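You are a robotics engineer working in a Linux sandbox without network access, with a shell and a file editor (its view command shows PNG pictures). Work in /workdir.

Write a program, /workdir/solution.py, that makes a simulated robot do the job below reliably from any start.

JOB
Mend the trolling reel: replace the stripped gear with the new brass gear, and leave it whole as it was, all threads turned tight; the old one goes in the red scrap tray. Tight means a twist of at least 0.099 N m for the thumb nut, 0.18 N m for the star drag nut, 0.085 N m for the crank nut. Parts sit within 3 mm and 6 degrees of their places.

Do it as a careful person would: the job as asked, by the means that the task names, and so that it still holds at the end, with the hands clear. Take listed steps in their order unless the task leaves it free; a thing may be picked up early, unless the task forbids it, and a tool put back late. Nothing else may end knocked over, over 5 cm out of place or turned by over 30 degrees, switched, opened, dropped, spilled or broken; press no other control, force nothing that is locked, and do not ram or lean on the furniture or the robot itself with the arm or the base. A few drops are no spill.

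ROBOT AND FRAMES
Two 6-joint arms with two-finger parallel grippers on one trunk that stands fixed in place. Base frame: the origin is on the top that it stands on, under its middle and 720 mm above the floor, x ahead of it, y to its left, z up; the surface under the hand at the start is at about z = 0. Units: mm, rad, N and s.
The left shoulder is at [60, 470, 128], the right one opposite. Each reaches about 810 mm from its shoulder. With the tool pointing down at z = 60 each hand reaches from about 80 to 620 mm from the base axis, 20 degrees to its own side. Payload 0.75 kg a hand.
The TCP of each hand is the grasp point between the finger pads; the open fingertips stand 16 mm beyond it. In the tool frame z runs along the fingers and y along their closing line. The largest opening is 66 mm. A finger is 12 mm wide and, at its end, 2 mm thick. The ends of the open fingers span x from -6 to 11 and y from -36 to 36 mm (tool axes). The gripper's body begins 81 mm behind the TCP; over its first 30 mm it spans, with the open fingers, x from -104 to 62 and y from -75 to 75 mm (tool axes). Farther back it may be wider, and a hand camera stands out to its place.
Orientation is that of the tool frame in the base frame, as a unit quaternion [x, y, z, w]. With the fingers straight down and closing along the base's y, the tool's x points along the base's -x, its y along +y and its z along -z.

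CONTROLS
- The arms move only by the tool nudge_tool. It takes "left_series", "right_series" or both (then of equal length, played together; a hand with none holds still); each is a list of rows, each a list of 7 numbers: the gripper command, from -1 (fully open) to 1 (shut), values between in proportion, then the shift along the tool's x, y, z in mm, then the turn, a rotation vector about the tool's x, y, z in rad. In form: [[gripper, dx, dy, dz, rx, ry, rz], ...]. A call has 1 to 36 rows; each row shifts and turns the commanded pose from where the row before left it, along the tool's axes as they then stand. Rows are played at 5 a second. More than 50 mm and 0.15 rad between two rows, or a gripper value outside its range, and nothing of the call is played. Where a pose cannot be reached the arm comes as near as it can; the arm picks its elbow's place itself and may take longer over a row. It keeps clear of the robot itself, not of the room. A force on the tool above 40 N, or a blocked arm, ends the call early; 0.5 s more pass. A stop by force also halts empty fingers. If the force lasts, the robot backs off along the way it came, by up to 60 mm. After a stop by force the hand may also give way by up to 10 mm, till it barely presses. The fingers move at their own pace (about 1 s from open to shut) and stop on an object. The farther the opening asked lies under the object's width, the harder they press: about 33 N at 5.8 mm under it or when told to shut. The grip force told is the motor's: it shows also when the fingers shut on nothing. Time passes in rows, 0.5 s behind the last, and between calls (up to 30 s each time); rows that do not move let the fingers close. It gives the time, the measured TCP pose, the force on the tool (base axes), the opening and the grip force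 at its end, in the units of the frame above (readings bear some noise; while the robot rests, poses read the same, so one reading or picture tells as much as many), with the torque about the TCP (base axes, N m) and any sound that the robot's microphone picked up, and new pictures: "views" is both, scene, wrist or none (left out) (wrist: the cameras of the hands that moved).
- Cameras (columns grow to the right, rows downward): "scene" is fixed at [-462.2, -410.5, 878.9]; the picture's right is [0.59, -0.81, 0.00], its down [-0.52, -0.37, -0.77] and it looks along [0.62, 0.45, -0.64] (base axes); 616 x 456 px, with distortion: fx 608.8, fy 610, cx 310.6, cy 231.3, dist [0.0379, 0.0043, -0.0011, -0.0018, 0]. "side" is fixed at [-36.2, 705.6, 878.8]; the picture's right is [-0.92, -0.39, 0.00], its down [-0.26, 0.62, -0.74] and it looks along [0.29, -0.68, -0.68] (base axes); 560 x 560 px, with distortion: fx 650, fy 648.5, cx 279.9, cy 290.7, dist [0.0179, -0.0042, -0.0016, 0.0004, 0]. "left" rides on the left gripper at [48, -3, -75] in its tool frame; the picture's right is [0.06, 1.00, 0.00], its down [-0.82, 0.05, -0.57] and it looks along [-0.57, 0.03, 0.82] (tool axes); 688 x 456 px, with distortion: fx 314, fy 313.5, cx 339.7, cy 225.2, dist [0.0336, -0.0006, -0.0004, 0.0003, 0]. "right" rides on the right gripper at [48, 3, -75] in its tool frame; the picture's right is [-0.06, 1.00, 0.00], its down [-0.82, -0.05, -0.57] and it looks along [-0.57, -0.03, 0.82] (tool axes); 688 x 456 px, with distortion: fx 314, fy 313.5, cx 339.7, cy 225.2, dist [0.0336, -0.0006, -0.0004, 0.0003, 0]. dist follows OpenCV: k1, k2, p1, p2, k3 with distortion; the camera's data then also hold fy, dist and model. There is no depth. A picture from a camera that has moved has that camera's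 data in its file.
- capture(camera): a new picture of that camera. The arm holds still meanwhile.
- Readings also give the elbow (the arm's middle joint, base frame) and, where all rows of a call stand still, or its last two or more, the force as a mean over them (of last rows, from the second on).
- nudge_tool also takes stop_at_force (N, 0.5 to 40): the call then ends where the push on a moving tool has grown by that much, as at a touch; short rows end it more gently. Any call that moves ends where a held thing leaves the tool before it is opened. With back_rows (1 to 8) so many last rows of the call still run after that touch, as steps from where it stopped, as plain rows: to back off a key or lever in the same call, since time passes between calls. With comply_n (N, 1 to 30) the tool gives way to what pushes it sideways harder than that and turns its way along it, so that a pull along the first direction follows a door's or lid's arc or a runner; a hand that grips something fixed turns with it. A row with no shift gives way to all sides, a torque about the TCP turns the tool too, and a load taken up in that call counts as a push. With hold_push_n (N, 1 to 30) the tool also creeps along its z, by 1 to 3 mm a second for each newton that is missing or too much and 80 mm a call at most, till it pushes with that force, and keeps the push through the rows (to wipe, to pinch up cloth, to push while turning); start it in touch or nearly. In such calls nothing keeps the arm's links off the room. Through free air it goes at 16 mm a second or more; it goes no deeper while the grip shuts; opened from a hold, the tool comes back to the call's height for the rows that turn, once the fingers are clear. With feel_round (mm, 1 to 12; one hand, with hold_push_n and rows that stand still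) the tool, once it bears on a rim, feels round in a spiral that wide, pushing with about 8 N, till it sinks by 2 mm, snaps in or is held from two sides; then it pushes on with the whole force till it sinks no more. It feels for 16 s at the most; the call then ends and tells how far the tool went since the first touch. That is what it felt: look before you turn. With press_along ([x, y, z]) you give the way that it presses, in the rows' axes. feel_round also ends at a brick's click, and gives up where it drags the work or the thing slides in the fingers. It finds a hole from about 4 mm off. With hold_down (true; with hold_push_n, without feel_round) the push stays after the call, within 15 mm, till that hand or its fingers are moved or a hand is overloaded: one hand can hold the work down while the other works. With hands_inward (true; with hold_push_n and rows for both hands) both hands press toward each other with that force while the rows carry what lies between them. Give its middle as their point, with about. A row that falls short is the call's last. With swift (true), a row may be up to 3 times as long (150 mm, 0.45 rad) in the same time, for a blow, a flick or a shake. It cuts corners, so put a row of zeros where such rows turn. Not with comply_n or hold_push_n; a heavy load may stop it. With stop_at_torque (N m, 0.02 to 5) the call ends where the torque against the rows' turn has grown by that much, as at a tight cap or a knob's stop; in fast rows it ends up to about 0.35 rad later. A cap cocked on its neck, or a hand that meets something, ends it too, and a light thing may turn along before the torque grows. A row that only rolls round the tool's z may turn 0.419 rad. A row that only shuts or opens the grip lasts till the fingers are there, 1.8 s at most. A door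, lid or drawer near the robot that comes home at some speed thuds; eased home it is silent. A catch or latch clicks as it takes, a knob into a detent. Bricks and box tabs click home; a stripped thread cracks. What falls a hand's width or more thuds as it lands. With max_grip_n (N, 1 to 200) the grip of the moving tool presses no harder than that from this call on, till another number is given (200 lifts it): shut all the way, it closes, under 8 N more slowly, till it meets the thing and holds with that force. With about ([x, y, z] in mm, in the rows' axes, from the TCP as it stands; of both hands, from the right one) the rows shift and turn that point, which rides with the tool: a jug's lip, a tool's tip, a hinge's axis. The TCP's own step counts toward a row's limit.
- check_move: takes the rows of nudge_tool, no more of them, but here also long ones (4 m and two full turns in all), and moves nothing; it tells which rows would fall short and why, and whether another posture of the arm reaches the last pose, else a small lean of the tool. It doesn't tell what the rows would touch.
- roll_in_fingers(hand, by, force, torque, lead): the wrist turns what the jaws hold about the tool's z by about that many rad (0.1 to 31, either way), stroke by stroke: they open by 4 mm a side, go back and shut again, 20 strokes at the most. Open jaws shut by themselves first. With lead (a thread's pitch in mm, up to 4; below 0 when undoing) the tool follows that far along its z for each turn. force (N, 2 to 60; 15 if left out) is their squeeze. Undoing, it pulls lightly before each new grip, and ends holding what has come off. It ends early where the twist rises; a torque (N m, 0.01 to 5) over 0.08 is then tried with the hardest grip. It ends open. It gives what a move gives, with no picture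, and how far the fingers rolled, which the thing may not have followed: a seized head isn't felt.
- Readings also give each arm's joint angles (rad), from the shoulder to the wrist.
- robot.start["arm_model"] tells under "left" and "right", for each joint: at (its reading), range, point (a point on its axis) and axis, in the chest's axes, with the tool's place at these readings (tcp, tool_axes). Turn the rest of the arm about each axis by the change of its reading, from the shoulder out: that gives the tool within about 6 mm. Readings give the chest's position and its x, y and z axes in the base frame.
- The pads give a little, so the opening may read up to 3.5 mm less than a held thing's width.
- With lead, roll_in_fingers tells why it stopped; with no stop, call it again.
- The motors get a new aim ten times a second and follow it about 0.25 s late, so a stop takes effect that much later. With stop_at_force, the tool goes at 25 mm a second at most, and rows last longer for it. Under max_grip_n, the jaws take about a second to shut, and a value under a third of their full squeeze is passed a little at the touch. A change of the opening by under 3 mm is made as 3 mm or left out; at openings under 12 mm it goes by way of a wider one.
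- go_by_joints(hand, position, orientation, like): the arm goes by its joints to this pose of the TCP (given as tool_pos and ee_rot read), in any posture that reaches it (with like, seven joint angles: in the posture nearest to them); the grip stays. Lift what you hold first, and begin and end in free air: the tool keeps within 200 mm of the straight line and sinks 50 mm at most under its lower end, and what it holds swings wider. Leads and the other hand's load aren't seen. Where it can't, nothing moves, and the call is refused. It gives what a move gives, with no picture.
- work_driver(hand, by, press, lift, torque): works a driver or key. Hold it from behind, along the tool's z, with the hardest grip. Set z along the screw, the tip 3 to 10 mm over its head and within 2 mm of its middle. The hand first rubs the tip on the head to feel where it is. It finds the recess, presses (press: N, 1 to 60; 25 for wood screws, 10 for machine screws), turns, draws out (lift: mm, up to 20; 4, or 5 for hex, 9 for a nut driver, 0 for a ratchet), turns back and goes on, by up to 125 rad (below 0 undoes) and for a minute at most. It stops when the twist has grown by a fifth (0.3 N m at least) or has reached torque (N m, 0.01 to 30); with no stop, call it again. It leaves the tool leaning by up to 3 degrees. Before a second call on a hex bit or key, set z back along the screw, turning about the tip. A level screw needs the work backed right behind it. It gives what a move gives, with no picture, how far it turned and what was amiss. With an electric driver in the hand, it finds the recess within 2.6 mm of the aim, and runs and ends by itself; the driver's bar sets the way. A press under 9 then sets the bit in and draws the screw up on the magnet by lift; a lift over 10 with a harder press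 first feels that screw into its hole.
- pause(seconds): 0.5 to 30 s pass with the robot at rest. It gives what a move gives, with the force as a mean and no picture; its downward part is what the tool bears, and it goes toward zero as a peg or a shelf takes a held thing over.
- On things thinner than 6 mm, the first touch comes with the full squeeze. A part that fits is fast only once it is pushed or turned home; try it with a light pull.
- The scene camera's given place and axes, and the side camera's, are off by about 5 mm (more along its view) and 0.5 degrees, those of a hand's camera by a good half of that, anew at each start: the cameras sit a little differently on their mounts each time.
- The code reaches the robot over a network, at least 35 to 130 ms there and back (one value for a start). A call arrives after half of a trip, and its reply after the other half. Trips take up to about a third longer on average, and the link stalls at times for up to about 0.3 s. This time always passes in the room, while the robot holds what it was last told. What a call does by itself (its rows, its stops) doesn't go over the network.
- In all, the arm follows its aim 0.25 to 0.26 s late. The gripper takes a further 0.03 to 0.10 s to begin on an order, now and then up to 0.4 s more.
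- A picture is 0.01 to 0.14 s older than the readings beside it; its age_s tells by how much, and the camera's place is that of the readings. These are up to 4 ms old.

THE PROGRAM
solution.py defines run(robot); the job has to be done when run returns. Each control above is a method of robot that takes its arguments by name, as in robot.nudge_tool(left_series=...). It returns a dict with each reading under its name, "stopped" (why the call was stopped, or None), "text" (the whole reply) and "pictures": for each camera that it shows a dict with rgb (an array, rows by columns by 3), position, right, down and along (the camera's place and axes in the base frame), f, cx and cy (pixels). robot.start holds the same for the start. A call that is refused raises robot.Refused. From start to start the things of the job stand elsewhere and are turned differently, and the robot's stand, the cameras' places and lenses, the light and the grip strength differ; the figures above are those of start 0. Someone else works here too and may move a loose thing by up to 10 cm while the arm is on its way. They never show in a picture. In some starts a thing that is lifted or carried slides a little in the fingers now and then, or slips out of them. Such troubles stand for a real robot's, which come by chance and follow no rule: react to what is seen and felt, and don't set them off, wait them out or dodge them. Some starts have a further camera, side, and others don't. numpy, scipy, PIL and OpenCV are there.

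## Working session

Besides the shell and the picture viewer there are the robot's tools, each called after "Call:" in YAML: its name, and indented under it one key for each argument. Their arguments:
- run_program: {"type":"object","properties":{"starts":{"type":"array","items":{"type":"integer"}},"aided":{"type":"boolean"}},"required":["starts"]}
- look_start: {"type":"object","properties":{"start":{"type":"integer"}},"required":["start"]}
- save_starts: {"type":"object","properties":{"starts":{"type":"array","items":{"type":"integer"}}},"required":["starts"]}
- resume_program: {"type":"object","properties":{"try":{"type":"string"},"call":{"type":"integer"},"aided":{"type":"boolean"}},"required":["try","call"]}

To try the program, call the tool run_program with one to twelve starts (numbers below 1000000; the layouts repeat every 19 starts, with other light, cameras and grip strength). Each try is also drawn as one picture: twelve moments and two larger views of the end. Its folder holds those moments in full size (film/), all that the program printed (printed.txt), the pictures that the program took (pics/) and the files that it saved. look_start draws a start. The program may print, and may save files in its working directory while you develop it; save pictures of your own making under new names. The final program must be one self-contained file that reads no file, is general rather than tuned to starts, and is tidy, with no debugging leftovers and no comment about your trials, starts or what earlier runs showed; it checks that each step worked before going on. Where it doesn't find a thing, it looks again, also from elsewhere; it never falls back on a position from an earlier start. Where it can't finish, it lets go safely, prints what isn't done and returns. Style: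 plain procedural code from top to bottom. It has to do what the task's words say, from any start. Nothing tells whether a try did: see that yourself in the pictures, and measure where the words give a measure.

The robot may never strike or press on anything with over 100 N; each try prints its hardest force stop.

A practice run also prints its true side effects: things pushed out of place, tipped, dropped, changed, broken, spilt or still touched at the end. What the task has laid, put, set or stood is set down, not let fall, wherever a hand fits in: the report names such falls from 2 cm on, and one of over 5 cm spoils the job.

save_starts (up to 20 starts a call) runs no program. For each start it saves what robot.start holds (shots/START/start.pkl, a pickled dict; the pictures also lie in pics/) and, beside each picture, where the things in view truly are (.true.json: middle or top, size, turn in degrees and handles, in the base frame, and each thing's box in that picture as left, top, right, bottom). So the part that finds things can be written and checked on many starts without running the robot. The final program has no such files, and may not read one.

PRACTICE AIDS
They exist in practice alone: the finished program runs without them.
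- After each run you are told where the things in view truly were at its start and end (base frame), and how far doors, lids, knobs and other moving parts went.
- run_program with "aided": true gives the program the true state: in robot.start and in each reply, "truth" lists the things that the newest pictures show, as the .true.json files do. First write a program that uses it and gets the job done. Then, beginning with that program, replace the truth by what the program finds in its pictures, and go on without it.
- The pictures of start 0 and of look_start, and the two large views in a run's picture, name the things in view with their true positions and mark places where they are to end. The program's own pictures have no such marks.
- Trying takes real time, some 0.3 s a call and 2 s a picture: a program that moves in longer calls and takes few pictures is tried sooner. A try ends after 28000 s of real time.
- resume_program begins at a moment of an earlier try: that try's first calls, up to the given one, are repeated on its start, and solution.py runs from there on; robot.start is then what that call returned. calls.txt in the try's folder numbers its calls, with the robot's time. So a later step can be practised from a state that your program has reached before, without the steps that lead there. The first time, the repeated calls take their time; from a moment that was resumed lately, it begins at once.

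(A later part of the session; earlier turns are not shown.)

```bash
cd /workdir && cat dev/p50_parts.py dev/p52_watch.py dev/p54_plan.py
```

```text
# ---------------------------------------------------------------------------------------------
# The parts.
# ---------------------------------------------------------------------------------------------

ON_ITS_SIDE = twist([0, 0, 9.8, 0, np.radians(93), 0])


def make_rest(shape, grips, width, opening, period, lying=False):
    """A way for a part to rest. grips: poses of the tool on it, the usual one first. width: what the fingers read
    on it. period: the turn by which it looks the same."""
    return {"shape": shape, "grips": grips, "grip": grips[0], "width": width, "opening": opening, "period": period,
            "round": period < 10, "lying": lying}


def make_part(name, seat, clear, *rests, **more):
    """seat: its place and yaw on the reel. clear: the height of the tip of its pin. gate: the height at which the
    pin begins to guide it closely. A nut has a pitch, the height at which its thread takes, and the twist (N m)
    to tighten it to."""
    return {"name": name, "seat": frame(seat[:3], seat[3]), "clear": clear, "gate": clear, "pitch": 0, "rests": rests,
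            "seat_period": rests[0]["period"], "place": "reel", "pose": None, **rests[0], **more}


def make_parts():
    """The parts in the order of taking them off, and the tray."""
    knobs = [leaning(tips_at((x, 43.9 * y, z), yaw), lean)
             for x, z, yaw, lean in ((20, 3.5, 0, 0.70), (16, 9, 180, -0.82)) for y in SIDES]
    boss = [frame(yaw=turn) @ tips_at((0, 3, 22.5), 90) for turn in (0, 180, 45, -45, 135, -135, 90, -90)]
    gears = [make_rest(gear_shape(colour), [tips_at((2, 0, 4), 0)], 29.4, 44, 5) for colour in ("brown", "gold")]
    return [make_part("crank nut", (0, 0, 145, 0), 154, make_rest(CRANK_NUT, [tips_at((0, 0, 5), 0)], 16.6, 28, 5),
                      pitch=1.0, thread=151.3, twist=0.15),
            make_part("crank", (0, 0, 137, 0), 154, make_rest(CRANK, [tips_at((0, 3, 1), 90)], 18.7, 34, 180),
                      make_rest(placed(CRANK, ON_ITS_SIDE), knobs, 16.5, 32, 360, lying=True), gate=144),
            make_part("star drag nut", (0, 0, 116, 90), 154, make_rest(STAR, [tips_at((-1.5, 0, 8.5), 0)], 50.7, 64, 72),
                      pitch=1.0, thread=123.3, twist=0.25, gate=144),
            *[make_part("thumb nut", (28, 31 * y, 104, 0), 113, make_rest(THUMB_NUT, [tips_at((0, 0, 6.5), 0)], 14.6, 25, 5),
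                        pitch=0.8, thread=109.0, twist=0.16) for y in SIDES],
            make_part("side cover", (0, 0, 84, 0), 154, make_rest(COVER, boss, 29.1, 44, 360), gate=114),
            make_part("old gear", (0, 0, 84, 0), 154, gears[0], seat_period=180),
            make_part("new gear", (0, 0, 84, 0), 154, gears[1], seat_period=180, gate=144, place="lost"),
            make_part("scrap tray", (0, 0, 0, 0), 0, make_rest(TRAY, [tips_at((0, 0, 0), 0)], 0, 0, 180), place="lost")]


# ---------------------------------------------------------------------------------------------
# Keeping track. The job's record holds the arms, the poses of the reel and the leaflet, and the
# parts. A part's place is the reel, the bench, the tray, a hand (left or right), or lost.
# ---------------------------------------------------------------------------------------------


def solids_of(job, places, without=None):
    return [piece for part in job["parts"] if part["place"] in places and part is not without
            for piece in placed(part["shape"], part["pose"])]


def scenery(job, without=None):
    fixtures = placed(REEL, job["reel"]) + POST + placed(LEAFLET, job["leaflet"])
    return fixtures + solids_of(job, ("reel", "bench", "tray"), without)


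def pose_held(arm):
    return tool_pose(arm) @ arm["load"]["held"]


def calibrate_on_reel(arm, job, view, without=None):
    """Calibrate on the reel and the parts on it, but for one that is being worked on."""
    landmarks = placed(REEL, job["reel"]) + solids_of(job, ("reel",), without)
    others = solids_of(job, ("bench", "tray", arm["hand"]))
    if without and without["place"] == "reel":
        others += placed(without["shape"], without["pose"])
    return calibrate(arm, view, landmarks, others, frame(carry(job["reel"], (20, 0, 110))))


def look(arm, job, without=None):
    """A new view from a hand. Only over the reel does enough of it show to calibrate on."""
    view = hand_view(arm)
    if arm["load"]:
        arm["load"]["pose"] = pose_held(arm)
    if length(tips_of(arm)[:2] - carry(job["reel"], (20, 0, 0))[:2]) < 70:
        calibrate_on_reel(arm, job, view, without)
    return view


def fit_part(view, job, part, pose, shift, turn):
    """Refine a guess at a part's pose, which is good to a shift and a turn in the axes of the tool that grips it.
    Returns the share of its edges that the view has, and the pose."""
    sigma = spread(shift, (0.2, 0.2, 0.01) if part["round"] else turn)
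    others = scenery(job, part) + solids_of(job, job["arms"], part)
    fit = fit_solids(view, placed(part["shape"], pose), others, pose @ part["grip"] @ FINGERTIPS, sigma)
    return fit["share"] * min(1.0, fit["matched"] / 20), fit["motion"] @ pose


def yaws_of(part, within):
    """The yaws to try for a part that may have turned by so much."""
    half = 0 if part["round"] else min(within, part["period"] / 2)
    return yaw_of(part["pose"]) + np.arange(-(half // 6), half // 6 + 1) * 6.0


def same_outline(part, pose, yaws):
    """The poses that colour can't tell from a given one: the cover is one red disc, wherever its boss lies."""
    if part["shape"] is not COVER:
        return [pose]
    middle = frame(part["shape"][0]["place"][:3, 3] * (1, 1, 0))
    return [frame((pose @ middle)[:3, 3], yaw) @ inverse(middle) for yaw in yaws[::2]]


def sight(view, job, part, middle, reach, within, least=0.45):
    """Look for a part within reach of a point. If more than a least share of its edges shows, its pose is noted and
    that share returned, else 0."""
    step, yaws = max(1.0, length(view["pose"][:3, 3] - middle) / 150), yaws_of(part, within)
    known = [other["pose"][:2, 3] for other in job["parts"][:-1] if other is not part and other["place"] == "bench"]
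    best, found = least, None
    for match, guess in locate([view], part["shape"], middle, reach, yaws, step, 4):
        if match > 0.4 and all(length(guess[:2, 3] - place) > 12 for place in known):
            for start in same_outline(part, guess, yaws):
                share, pose = fit_part(view, job, part, start, (3, 3, 0.1), (0.2, 0.2, 6))
                if share > best:
                    best, found = share, frame(pose[:3, 3], yaw_of(pose))
    if found is None:
        return 0.0
    part["pose"] = found
    return best


def on_axis(job, part, height, yaw):
    """A part's pose on its pin."""
    return frame((*(job["reel"] @ part["seat"])[:2, 3], height), yaw)


def sight_on_pin(view, job, part, heights):
    """Look for a part at these heights on its pin. If it shows, its pose is noted."""
    match, guess = max((locate([view], part["shape"], on_axis(job, part, height, 0)[:3, 3], 0, yaws_of(part, 36), 1.0)[0]
                        for height in heights), key=lambda option: option[0])
    share, pose = fit_part(view, job, part, guess, (0.3, 0.3, 2), (0.3, 0.3, 6))
    if match + share > 0.85:
        part["pose"] = on_axis(job, part, pose[2, 3], yaw_of(pose))
    return match + share > 0.85


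def inspect_held(arm, job, part):
    """Measure how a part lies in the fingers. False if it doesn't show near where they gripped it."""
    view = look(arm, job)
    share, pose = fit_part(view, job, part, tool_pose(arm) @ part["gripped"],
                           (2, 0.5, 0.1 if part["round"] else 1.5), (0.5, 1.5, 3))
    if share > 0.3:
        part["held"] = inverse(tool_pose(arm)) @ pose
    return share > 0.15


# ---------------------------------------------------------------------------------------------
# Finding room for the hand and for the parts.
# ---------------------------------------------------------------------------------------------


def obstacles(job, without=None):
    """Points on all that is in a hand's way, spots that are kept for parts included."""
    kept = [piece for part in job["parts"] if "spot" in part and part is not without
            for piece in placed(part["shape"], part["spot"])]
    return rim_points(scenery(job, without) + kept)


def clearance(tool, opening, points):
    """How far sideways the hand stays from those points that are high enough to meet it."""
    x, y, z = carry(inverse(tool), points).T
    boxes = ((-17, 14, opening / 2 + 11, 24), (-35, 22, opening / 2 + 25, -1), (0, 72, 24, -57), (-104, 62, 75, -73))
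    return min(np.maximum(np.maximum(back - x, x - front), abs(y) - side)[z < bottom].min(initial=100.0)
               for back, front, side, bottom in boxes)


def turned(pose, period):
    """The poses in which a part looks the same, the least turned first."""
    return [pose @ frame(yaw=yaw) for yaw in sorted(wrap(np.arange(0, 360, period)), key=abs)]


def facing(arm, poses, grip, wanted):
    """That one of a part's poses for which the wrist's roll is nearest to a wanted one, and within its range."""
    rolls = np.array([roll_for(arm, pose @ grip) for pose in poses])
    return poses[np.argmin(abs(rolls - wanted) + 10 * (abs(rolls) > ROLL_LIMIT + 0.03))]


def reaches(arm, place):
    """Whether a hand that points down can work at a place, with room to rise from it."""
    return ceiling(arm, place) > (120 if place[2] < 50 else TRAVEL_HEIGHT - 10)


def roomiest(arm, part, poses, grips, points):
    """Those of a part's poses on the bench in which the hand can take these grips, with their merits, the best first."""
    options = []
    for pose in poses:
        turn = max(abs(roll_for(arm, pose @ grip)) for grip in grips)
        if turn < ROLL_LIMIT:
            room = min(clearance(pose @ grip, part["opening"], points) for grip in grips)
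            options.append((min(22.0, room) - 2 * turn, pose))
    return sorted(options, key=lambda option: -option[0])


def bare_bench(views, pose, radius):
    """Whether the bench is seen bare, in one view or another, all round a place."""
    grid = pixel_grid((-radius, -radius), (radius + 1,) * 2, radius / 4)
    spots = carry(pose, np.dstack([grid, np.zeros(grid.shape[:2])]))
    looks = [look_up(view, pixels_of(view, carry(inverse(view["pose"]), spots))) for view in views]
    return np.max([likeness(view, rgb, "bench") * seen > 0.4 for view, (rgb, seen) in zip(views, looks)], 0).mean() > 0.94


def free_spot(arm, job, part, shared=False):
    """A pose on the bench for a part, near the reel, with room for its present grip and its usual one. The patch
    that both arms reach is kept for parts that they are to share."""
    points, rim, options = obstacles(job, part), rim_points(part["shape"]), []
    grips = [part["grip"]] if np.allclose(part["grip"], part["grips"][0]) else [part["grip"], part["grips"][0]]
    low, high = rim[:, :2].min(0), rim[:, :2].max(0)
    for spot in pixel_grid((0, -480), (391, 481), 15).reshape(-1, 2):
        from_reel = length(spot - job["reel"][:2, 3])
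        both = all(reaches(other, (*spot, 0)) for other in job["arms"].values())
        if (from_reel > 380 or shared > both or not reaches(arm, (*spot, 0))
                or length(spot - arm["chain"]["points"][0, :2]) < 175):
            continue
        near = points[np.hypot(*(points[:, :2] - spot).T) < 170 + 4 * max(map(lean_of, grips))]
        for merit, pose in roomiest(arm, part, turned(frame((*spot, 0)), 30), grips, near)[:3]:
            local = carry(inverse(pose), near)[:, :2]
            room = np.maximum(low - local, local - high).max(1).min(initial=100.0)
            if room > 12 and merit > 0:
                cramped = max(0.0, 30 + high[0] - spot[0]) + max(0.0, 170 - length(spot))
                options.append((merit + 0.7 * min(room, 35) - 0.04 * from_reel - 0.3 * cramped - 25 * both, pose))
    for _, pose in sorted(options, key=lambda option: -option[0]):
        if (bare_bench(job["views"], pose @ frame((*(low + high) / 2, 0)), (high - low).min() / 2 + 12)
                and all(in_reach(arm, pose @ grip) for grip in grips)):
            return pose
    raise RuntimeError(f"there is no room on the bench for the {part['name']}")
```

```bash
cd /workdir && cat dev/p60_bench.py dev/p62_reel.py
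```

```text
# ---------------------------------------------------------------------------------------------
# Taking parts from the bench and setting them down.
# ---------------------------------------------------------------------------------------------


def over(part, tool, gap):
    """A gripping pose, raised till the fingertips are a gap above the part."""
    return raised(tool, rim_points(part["shape"])[:, 2].max() - (part["grip"] @ FINGERTIPS)[2, 3] + gap)


def close_on(arm, part, force):
    set_grip(arm, 0, force)
    if abs(arm["width"] - part["width"]) > 2.5:
        raise RuntimeError(f"the fingers did not close on the {part['name']}")


def take_hold(arm, part):
    """Note that the fingers have a part; it is midway between them."""
    part["gripped"] = inverse(tool_pose(arm)) @ part["pose"]
    part["gripped"][1, 3] = 0
    part["place"], part["held"], arm["load"] = arm["hand"], part["gripped"], part


def let_go(arm, part, place):
    ease(arm)
    part["pose"] = frame(pose_held(arm)[:3, 3], yaw_of(pose_held(arm)))
    part["place"], arm["load"] = place, None
    set_grip(arm, part["opening"])


def best_grip(arm, job, part, pose):
    """Choose a part's grip, and that one of the poses in which it looks like a given one for which the hand has the
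    most room. Next to a tall thing the hand leans away from it."""
    points = obstacles(job, part)
    for lean, grip in [(lean, leaning(grip, lean)) for lean in (0, 0.3, -0.3, 0.5, -0.5) for grip in part["grips"]]:
        options = roomiest(arm, part, turned(pose, max(10, part["period"])), [grip], points)
        options.sort(key=lambda option: 0.04 * abs(wrap(yaw_of(option[1]) - yaw_of(pose))) - option[0])
        for merit, option in options if lean_of(grip) < 50 else ():
            if merit > (-6 if lean_of(grip) > 1 else -12) and in_reach(arm, option @ grip):
                part["grip"], part["cramped"] = grip, lean != 0
                return option
    raise RuntimeError(f"the {arm['hand']} hand has no room for the {part['name']}")


def confirm(arm, job, part, reach, within=18):
    """Measure anew a part that stands under the hand."""
    if not sight(look(arm, job), job, part, part["pose"][:3, 3], reach, within, 0.22):
        part["place"] = "lost"
        raise RuntimeError(f"the {part['name']} does not stand where it should")


def pick_up(arm, job, part):
    part["pose"] = best_grip(arm, job, part, part["pose"])
    set_grip(arm, min(FULL_OPENING, part["opening"] + 16))
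    travel(arm, over(part, part["pose"] @ part["grip"], 45))
    confirm(arm, job, part, 15)
    settle(arm, over(part, part["pose"] @ part["grip"], 8), 1.0, 2.0)
    confirm(arm, job, part, 8)
    set_grip(arm, part["opening"])
    if (part["grip"] @ FINGERTIPS)[2, 3] < 3:
        settle(arm, raised(part["pose"] @ part["grip"], 5), 0.6)
        touch_down(arm, part["pose"] @ part["grip"])
    else:
        settle(arm, part["pose"] @ part["grip"], 0.6)
    close_on(arm, part, 40)
    take_hold(arm, part)
    move(arm, raised(tool_pose(arm), 25), 8)


def set_down(arm, job, part, pose, place):
    """Stand the held part at a pose, feeling for what it stands on."""
    travel(arm, raised(pose @ inverse(part["held"]), 45))
    inspect_held(arm, job, part)
    goal = pose @ inverse(part["held"])
    settle(arm, raised(goal, 8), 1.5)
    touch_down(arm, goal)
    let_go(arm, part, place)
    part["pose"][2, 3] = np.clip(part["pose"][2, 3], pose[2, 3] - 1, pose[2, 3] + 1)
    move(arm, over(part, tool_pose(arm), 20), 6)
    confirm(arm, job, part, 15)


def turn_upright(part):
    """Take a held part that lay on its side as an upright one, gripped aslant."""
    grip, held = inverse(ON_ITS_SIDE) @ part["grip"], part["held"] @ ON_ITS_SIDE
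    part.update(part["rests"][0], grip=grip, held=held, gripped=held, width=part["width"])


def pick_up_squarely(arm, job, part):
    """Pick a part up in its proper grip. One that is cramped or lies on its side is first stood in a free spot."""
    for _ in range(4):
        pick_up(arm, job, part)
        if not part["cramped"] and not part["lying"]:
            return
        if not part["cramped"]:
            turn_upright(part)
        set_down(arm, job, part, free_spot(arm, job, part), "bench")
        part.update(part["rests"][part["lying"]])
    raise RuntimeError(f"the {part['name']} can't be gripped squarely")


# ---------------------------------------------------------------------------------------------
# Taking parts off the reel and putting them back.
# ---------------------------------------------------------------------------------------------

# Aims to try, one after the other, for a part that doesn't go on its pin: along the tool's x and y, and in yaw.
NUDGES = ((0, 0, 0), (1.2, 0, 2), (-1.2, 0, -2), (0, 1, -3), (0, -1, 3))


def seat_height(part):
    return part["seat"][2, 3]


def grip_for(arm, part, wanted_roll):
    """The gripping pose for a part on the reel that is nearest to a wanted roll of the wrist."""
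    part["pose"] = facing(arm, turned(part["pose"], part["seat_period"]), part["grip"], wanted_roll)
    return part["pose"] @ part["grip"]


def aim_at(arm, job, part, wanted_roll):
    """grip_for, after a new look."""
    view = look(arm, job, part)
    if not part["round"]:
        sight_on_pin(view, job, part, [part["pose"][2, 3]])
    return grip_for(arm, part, wanted_roll)


def come_to(arm, job, part, wanted_roll):
    """Bring the open fingers from wherever they are round a part on the reel."""
    set_grip(arm, part["opening"])
    travel(arm, at_travel_height(grip_for(arm, part, wanted_roll)))
    settle(arm, over(part, aim_at(arm, job, part, wanted_roll), 6), 1.0, 2.0)
    settle(arm, aim_at(arm, job, part, wanted_roll), 0.7)
    settle(arm, aim_at(arm, job, part, wanted_roll), 0.5)


def stroke(arm, part, angle, pace=0.4, **options):
    """Turn a gripped nut with the wrist. False if the turn was stopped."""
    before = arm["joints"][5]
    done = roll(arm, angle, pace, **options)
    turn = arm["joints"][5] - before
    part["pose"] = raised(part["pose"] @ frame(yaw=-np.degrees(turn)), -part["pitch"] * turn / (2 * np.pi))
    part["pose"][2, 3] = np.clip(part["pose"][2, 3], seat_height(part), part["thread"])
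    return done


def comes_away(arm):
    """Pull lightly on what the fingers hold."""
    free = swing(arm, 9, 2) > 5
    ease(arm)
    return free


def shift_grip(arm, job, part, wanted_roll):
    """Open the fingers round a nut, so that the wrist springs to its command, and roll back for another stroke."""
    set_grip(arm, part["opening"])
    arm["command"][5] = arm["joints"][5]
    roll(arm, roll_for(arm, grip_for(arm, part, wanted_roll)) - arm["joints"][5])
    settle(arm, grip_for(arm, part, wanted_roll) if part["round"] else aim_at(arm, job, part, wanted_roll), 0.7, 1.5)


def unscrew(arm, job, part):
    for count in range(14):
        close_on(arm, part, 20 if count else 40)
        if stroke(arm, part, -ROLL_LIMIT - arm["joints"][5]):
            take_hold(arm, part)
            if comes_away(arm):
                set_grip(arm, 0)
                return
        part["place"], arm["load"] = "reel", None
        shift_grip(arm, job, part, ROLL_LIMIT)
    raise RuntimeError(f"the {part['name']} does not come off")


def draw_off(arm, job, part):
    """Lift the held part along its pin till it is clear of it."""
    for _ in range(12):
        pose = pose_held(arm)
        if pose[2, 3] > part["clear"] + 4:
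            return
        aim = on_axis(job, part, min(pose[2, 3] + 20, part["clear"] + 10), yaw_of(pose))
        move(arm, aim @ inverse(part["held"]), 4, free=False)
    raise RuntimeError(f"the {part['name']} sticks on its pin")


def take_off(arm, job, part):
    come_to(arm, job, part, ROLL_LIMIT if part["pitch"] else 0.0)
    if part["pitch"]:
        unscrew(arm, job, part)
    else:
        close_on(arm, part, 40)
        take_hold(arm, part)
    draw_off(arm, job, part)


def line_up(arm, job, part, pose):
    """Hold a part 4 mm over a pose on its pin, so that the shoulder alone can lower it there."""
    for _ in range(4):
        settle(arm, swung_up(arm, pose @ inverse(part["held"]), 4), 0.35, 0.8)
        if not inspect_held(arm, job, part):
            raise RuntimeError(f"the {part['name']} has shifted in the fingers")
        if miss(arm, swung_up(arm, pose @ inverse(part["held"]), 4))[0] < 0.6:
            return


def slide_down(arm, job, part, yaw, height):
    """Lower a part along its pin to a height; where it hangs up, shake it. False if it stays up."""
    hung = 0
    while pose_held(arm)[2, 3] > height + 1.2 and hung < 3:
        before = pose_held(arm)[2, 3]
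        aim = max(before - 10, height - 3)
        move(arm, on_axis(job, part, aim, yaw) @ inverse(part["held"]), 2.5, free=False)
        if pose_held(arm)[2, 3] > max(aim + 4, height + 1.2):
            swing(arm, -5)
            shake(arm, arm["command"], 2.0)
            ease(arm)
        hung = hung + 1 if pose_held(arm)[2, 3] > before - 2 else 0
    return pose_held(arm)[2, 3] < height + 4


def start_thread(arm, job, part):
    """Give a nut on its pin a first turn. True if it then holds against a pull."""
    part["pose"] = on_axis(job, part, part["thread"], yaw_of(pose_held(arm)))
    stroke(arm, part, ROLL_LIMIT - arm["joints"][5], 0.2)
    return not comes_away(arm)


def put_on(arm, job, part):
    """Bring the held part down its pin: a nut till its thread has taken, another to its seat. Ends open."""
    seat = facing(arm, turned(job["reel"] @ part["seat"], part["seat_period"]), inverse(part["held"]),
                  -ROLL_LIMIT if part["pitch"] else 0.0)
    yaw, guided = yaw_of(seat), part["gate"] < part["clear"]
    travel(arm, at_travel_height(seat @ inverse(part["held"])))
    inspect_held(arm, job, part)
    settle(arm, on_axis(job, part, part["clear"] + 14, yaw) @ inverse(part["held"]), 2.0, 2.0)
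    if guided:
        line_up(arm, job, part, on_axis(job, part, part["clear"], yaw))
        slide_down(arm, job, part, yaw, part["gate"] + 6)
    for x, y, turn in NUDGES:
        shift = frame(tool_pose(arm)[:3, :2] @ (x, y))
        line_up(arm, job, part, shift @ on_axis(job, part, part["gate"], yaw + turn))
        if swing(arm, -10) < -9 and not guided:
            swing(arm, -4)
        down = not guided or slide_down(arm, job, part, yaw + turn, part.get("thread", seat_height(part)))
        if down and (not part["pitch"] or start_thread(arm, job, part)):
            let_go(arm, part, "reel")
            part["pose"] = on_axis(job, part, part.get("thread", seat_height(part)) - part["pitch"], yaw_of(part["pose"]))
            return
        swing(arm, 5)
    raise RuntimeError(f"the {part['name']} does not go on")


def tighten(arm, job, part):
    """Turn a nut in small steps with the hardest grip, taken anew now and then. True once it has its twist."""
    for count in range(7):
        shift_grip(arm, job, part, min(arm["joints"][5], ROLL_LIMIT - 1.1))
        close_on(arm, part, 200)
        twists = []
        for _ in range(12):
            stroke(arm, part, 0.025)
            twists.append(twist_read(arm) - arm["friction"])
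            if len(twists) >= 4 and np.mean(twists[-4:]) > part["twist"]:
                ease(arm)
                return True
        if count and np.mean(twists) < 0.04:
            break
    return False


def screw_down(arm, job, part):
    """Run a nut that the fingers are round down its thread, slowly near its seat, and tighten it."""
    for _ in range(16):
        shift_grip(arm, job, part, -ROLL_LIMIT)
        force, pace = (200, 0.1) if part["pose"][2, 3] < seat_height(part) + 2.3 * part["pitch"] else (25, 0.3)
        close_on(arm, part, force)
        runs_on = stroke(arm, part, ROLL_LIMIT - arm["joints"][5], pace, stop_at_torque=0.08, stop_at_force=25)
        if not runs_on and tighten(arm, job, part):
            set_grip(arm, part["opening"])
            return
    raise RuntimeError(f"the {part['name']} does not come tight")


def check_seated(arm, job, part):
    """Rise from a part on the reel and see that it sits in its place."""
    move(arm, over(part, tool_pose(arm), 6), 6)
    seat = job["reel"] @ part["seat"]
    if not sight_on_pin(look(arm, job, part), job, part, seat[2, 3] + np.arange(0, 12, 2)):
        part["place"] = "lost"
        raise RuntimeError(f"the {part['name']} does not show on the reel")
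    if part["pose"][2, 3] > seat[2, 3] + 2.5:
        raise RuntimeError(f"the {part['name']} is not down on its seat")
    part["pose"] = on_axis(job, part, seat[2, 3], yaw_of(part["pose"]))
```

```bash
cd /workdir && cat dev/p70_survey.py dev/p80_job.py; cat dev/e19.py; cat dev/e18.py
```

```text
# ---------------------------------------------------------------------------------------------
# Getting to know the scene and the arms.
# ---------------------------------------------------------------------------------------------


def side_of(arm):
    return 1 if arm["hand"] == "left" else -1


def withdraw(arm):
    """Take a hand up and out to its own side."""
    here = tool_pose(arm)
    move(arm, raised(here, max(0.0, 340 - here[2, 3])))
    move(arm, tips_at((270, 440 * side_of(arm), 325), 0), lowest=340)


def lookout(arm, job, offset, height, yaw):
    """A pose over a place beside the reel; the offset's y and the yaw are mirrored to the arm's own side."""
    place = job["reel"][:2, 3] + (offset[0], offset[1] * side_of(arm))
    return tips_at((*place, height), -yaw * side_of(arm))


def whole_reel(job):
    """The reel with the parts that are on it, in its own frame."""
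    return REEL + [piece for part in job["parts"] if part["place"] == "reel"
                   for piece in placed(part["shape"], part["seat"])]


def find_reel(job):
    match, job["reel"] = locate(job["views"], whole_reel(job), (150, 0, 0), (200, 350), np.arange(-180, 180, 15), 4)[0]
    if match < 0.22:
        raise RuntimeError("the reel is not in sight")
    for part in job["parts"]:
        part["pose"] = job["reel"] @ part["seat"]


def get_bearings(arm, job):
    """Find a hand's camera on its mount, and calibrate the arm on the reel. Returns the views taken."""
    set_grip(arm, FULL_OPENING)
    for offset, yaw in (((60, 150), 60), ((20, 200), 90), ((100, 220), 30)):
        move(arm, lookout(arm, job, offset, 290, yaw))
        play(arm, [arm["command"]], views="wrist")
        picture = arm["reply"]["pictures"][arm["hand"]]
        arm["bench"] = make_view(picture)["bench"]
        arm["mount"] = find_mount(picture, forward(arm["chain"], arm["joints"])[0], arm["width"])
        if arm["mount"] is not None:
            break
    else:
        raise RuntimeError(f"the {arm['hand']} camera does not show the fingers")
    views, pivot = [], frame(carry(job["reel"], (20, 0, 60)))
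    for offset, height, yaw in (((30, 130), 220, 80), ((0, 200), 230, 120), ((110, 190), 220, 150), ((70, 120), 200, 20)):
        if not in_reach(arm, lookout(arm, job, offset, height, yaw)):
            continue
        move(arm, lookout(arm, job, offset, height, yaw))
        for _ in range(0 if views else 2):
            view = hand_view(arm)
            yaws = yaw_of(job["reel"]) + np.arange(-15, 16, 5)
            seen = locate([view], whole_reel(job), job["reel"][:3, 3], 70, yaws, 2.5)[0][1]
            correct(arm, view, pivot, seen @ inverse(job["reel"]), np.diag(spread((3, 3, 12), (4, 4, 2)) ** 2))
        view = hand_view(arm)
        views += [view] * calibrate_on_reel(arm, job, view)
    if len(views) < 2:
        raise RuntimeError(f"the {arm['hand']} camera does not show the reel")
    return views


def switch_to(job, hand):
    """Make one hand the working one, with the other out of its way. Returns its arm."""
    arm = job["arms"][hand]
    if job["arm"] is not arm:
        withdraw(job["arm"])
        job["arm"] = arm
    if not arm.get("knows_reel"):
        job["views"] += get_bearings(arm, job)
        arm["knows_reel"] = True
    return arm


def watch_posts(arm, job, place):
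    """Poses from which a hand's camera sees the bench, each with the point that it looks at; first those on a place."""
    points, shoulder, posts = obstacles(job), arm["chain"]["points"][0, :2], []
    for middle in [place[:2], *pixel_grid((50, -390), (291, 391), 120).reshape(-1, 2)]:
        for turn in (0, 70, -70):
            yaw = np.degrees(np.arctan2(*(middle - shoulder)[::-1])) + turn
            spot = carry(frame((*middle, 0), yaw), (-20, 0, 0))
            pose = tips_at((*spot[:2], min(TRAVEL_HEIGHT, ceiling(arm, spot)) - 16), yaw)
            if pose[2, 3] > 120 and length(spot[:2] - shoulder) > 160 and clearance(pose, FULL_OPENING, points) > 15:
                posts.append((length(middle - place[:2]) + abs(turn), pose, np.r_[middle, 0]))
    return [post[1:] for post in sorted(posts, key=lambda post: post[0])]


def search(job, part):
    """Look for a lost thing: on its pin if it was last near that, then on the bench, from more and more sides."""
    arm, last, seat = job["arm"], part["pose"][:3, 3].copy(), job["reel"] @ part["seat"]
    part.update(part["rests"][0])
    if not arm["load"]:
        set_grip(arm, FULL_OPENING)
    if length(last[:2] - seat[:2, 3]) < 40 and last[2] > 60:
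        travel(arm, at_travel_height(facing(arm, turned(seat, 90), part["grip"], 0.0) @ part["grip"]))
        if sight_on_pin(look(arm, job), job, part, np.arange(seat[2, 3], part["clear"] + 2, 2)):
            part["place"] = "reel"
            return
    for pose, middle in watch_posts(arm, job, last)[:16]:
        if in_reach(arm, pose):
            travel(arm, pose)
            view, guesses = look(arm, job), [part | rest for rest in part["rests"]]
            shares = [sight(view, job, guess, middle, 200, 180) for guess in guesses]
            if max(shares):
                part.update(guesses[np.argmax(shares)], place="bench")
                return
    raise RuntimeError(f"the {part['name']} is nowhere to be seen")


def survey(job):
    """Find the reel, the leaflet, the tray and the new gear, get to know the right arm, and keep a spot on the
    bench for each part that is to come off, the largest first."""
    pictures = job["arm"]["robot"].start["pictures"]
    job["views"] = [make_view(pictures[name]) for name in ("scene", "side") if name in pictures]
    fixed = len(job["views"])
    find_reel(job)
    arm = switch_to(job, "right")
    arm["friction"] = wrist_friction(arm)
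    foot = LEAFLET[:2] + [block(23, 230, -1, 0, "bench", "", (3, 0))]
    job["leaflet"] = locate(job["views"], foot, (330, -100, 0), (200, 250), np.arange(-40, 41, 2.5), 5)[0][1]
    gear, tray = job["parts"][-2:]
    tray["pose"] = locate(job["views"], TRAY, (150, 0, 0), (200, 400), np.arange(0, 180, 10), 4)[0][1]
    gear["pose"] = locate(job["views"], gear["shape"], (150, 0, 0), (200, 400), [0], 3)[0][1]
    for part in (tray, gear):
        if any(sight(view, job, part, np.array([150, 0, 0]), (200, 400), 90) for view in job["views"][:fixed - 1:-1]):
            part["place"] = "bench"
        elif part is tray and not reaches(arm, tray["pose"][:3, 3]):
            part["place"] = "bench"
        else:
            search(job, part)
    for part in sorted(job["parts"][:6], key=lambda part: -np.ptp(rim_points(part["shape"])[:, :2], axis=0).prod()):
        part["spot"] = free_spot(arm, job, part)


# ---------------------------------------------------------------------------------------------
# The steps of the job. Each starts from wherever its part is, so it can be tried again.
# ---------------------------------------------------------------------------------------------


def fetch(job, part, hand):
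    """Get a part into a hand; what that hand doesn't reach, the other one first puts where both do."""
    if not reaches(job["arms"][hand], part["pose"][:3, 3]):
        other = switch_to(job, "left" if hand == "right" else "right")
        spot = free_spot(other, job, part, shared=True)
        (take_off if part["place"] == "reel" else pick_up_squarely)(other, job, part)
        set_down(other, job, part, spot, "bench")
    arm = switch_to(job, hand)
    (take_off if part["place"] == "reel" else pick_up_squarely)(arm, job, part)
    return arm


def park(job, part):
    if part["place"] == "reel":
        spot = free_spot(job["arms"]["right"], job, part)
        set_down(fetch(job, part, "right"), job, part, spot, "bench")
    del part["spot"]


def in_tray(job, part):
    x, y, _ = carry(inverse(job["parts"][-1]["pose"]), part["pose"][:3, 3])
    return abs(x) < 42 and abs(y) < 29


def scrap(job, part):
    tray = job["parts"][-1]
    if part["place"] == "bench" and in_tray(job, part):
        return
    arm = fetch(job, part, "right" if reaches(job["arms"]["right"], tray["pose"][:3, 3]) else "left")
    search(job, tray)
    travel(arm, raised(best_grip(arm, job, part, tray["pose"]) @ inverse(part["held"]), 110))
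    confirm(arm, job, tray, 25, 90)
    set_down(arm, job, part, best_grip(arm, job, part, raised(tray["pose"], TRAY_FLOOR)), "tray")


def refit(job, part):
    arm = job["arms"]["right"]
    on_thread = part["place"] == "reel" and part["pitch"] and part["pose"][2, 3] < part["thread"] + 1
    if on_thread:
        come_to(switch_to(job, "right"), job, part, -ROLL_LIMIT)
    else:
        put_on(fetch(job, part, "right"), job, part)
    if part["pitch"]:
        screw_down(arm, job, part)
    check_seated(arm, job, part)


def free_hand(job):
    """Empty the working hand without letting anything fall, and raise it."""
    arm = job["arm"]
    part = arm["load"]
    ease(arm)
    if part:
        pose = pose_held(arm)
        on_pin = length(pose[:2, 3] - (job["reel"] @ part["seat"])[:2, 3]) < 12 and pose[2, 3] < part["clear"] + 4
        if on_pin and not comes_away(arm):
            let_go(arm, part, "lost")
        else:
            if on_pin:
                draw_off(arm, job, part)
            set_down(arm, job, part, free_spot(arm, job, part), "bench")
    set_grip(arm, min(FULL_OPENING, max(arm["width"] + 10, 25)))
    move(arm, at_travel_height(tool_pose(arm)), 10)


def persist(job, step, part):
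    """Do a step. After a trouble, free the hand, find the part anew and try again."""
    for attempt in range(8):
        try:
            if attempt:
                free_hand(job)
            if part["place"] not in ("reel", "bench"):
                search(job, part)
            step(job, part)
            return
        except RuntimeError as trouble:
            print(f"Trouble: {trouble}.")
            if job["arm"]["load"] is None and part["place"] != "lost":
                if part["place"] in job["arms"]:
                    part["pose"] = tool_pose(job["arm"]) @ part["held"]
                part["place"] = "lost"
    raise RuntimeError(f"giving up on the {part['name']}")


def run(robot):
    arms = {hand: make_arm(robot, hand) for hand in ("left", "right")}
    job = {"arms": arms, "arm": arms["left"], "parts": make_parts()}
    *covering, old_gear, new_gear, _ = job["parts"]
    steps = ([(park, part) for part in covering] + [(scrap, old_gear)]
             + [(refit, part) for part in [new_gear, *covering[::-1]]])
    try:
        survey(job)
        while steps:
            persist(job, *steps[0])
            steps.pop(0)
        print("The reel is mended, and the old gear is in the scrap tray.")
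    except (RuntimeError, robot.Refused) as trouble:
        print(f"Stopped: {trouble}. Not done: " + ", ".join(f"{step.__name__} {part['name']}" for step, part in steps))
    try:
        free_hand(job)
        withdraw(job["arm"])
    except (RuntimeError, robot.Refused) as trouble:
        print(f"The hand is not clear: {trouble}.")

def run(robot):
    try:
        job = load(robot, '029_start14', 835); arm = job['arm']; part = job['parts'][1]
        pick_up(arm, job, part)
        goal = part['pose'] @ part['grip']
        for k in range(30):
            move(arm, at_travel_height(tool_pose(arm)))
            v = hand_view(arm); log('   cycle', k, truth_of(arm, part, pose_held(arm)), arm['width'], arm['reply']['t'])
            move(arm, raised(goal, 6)); touch_down(arm, goal); let_go(arm, part, 'bench')
            settle(arm, raised(goal, 25), 1.0); confirm(arm, job, part, 8); goal = part['pose'] @ part['grip']
            settle(arm, raised(goal, 5), 0.8); touch_down(arm, goal)
            close_on(arm, part, 40); take_hold(arm, part)
            move(arm, raised(tool_pose(arm), 25), 8)
    except Exception: log(traceback.format_exc()); _print(traceback.format_exc()[-100:])

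_follow = follow
def follow(arm, path, free=True, **options):
    r = _follow(arm, path, free, **options)
    if len(path) > 10: log('   follow', len(path), 'lag', ((path[-1] - arm['joints']) * 1000).round(), 'slack', (arm['slack'] * 1000).round())
    return r
wrapped('best_grip', lambda r, n, arm, job, part, pose: log('   best_grip', n, ps(r), 'lean %.0f' % lean_of(part['grip'])))
def run(robot):
    try:
        job = load(robot, '029_start14', 835); arm = job['arm']; crank, nut = job['parts'][1], job['parts'][0]
        persist(job, refit, crank)
        for off in ((100, 0),):
            pick_up(arm, job, nut)
            # put the nut where only a leaning hand fits: take it again with a lean first
            target = frame(job['reel'][:3, 3] + (*off, 0))
            set_down(arm, job, nut, free_spot(arm, job, nut), 'bench')
            want = best_grip(arm, job, nut, target); grip = nut['grip']
            real = globals()['best_grip']
            def forced(arm, job, part, pose): part['grip'] = grip; return facing(arm, turned(pose, 10), grip, 0.0)
            globals()['best_grip'] = forced; pick_up(arm, job, nut); globals()['best_grip'] = real
            set_down(arm, job, nut, want, 'bench')
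            log('PLACED')
            fetch(job, nut, 'right')
            set_down(arm, job, nut, free_spot(arm, job, nut), 'bench')
        persist(job, refit, nut)
    except Exception: log(traceback.format_exc()); _print(traceback.format_exc()[-300:])
```

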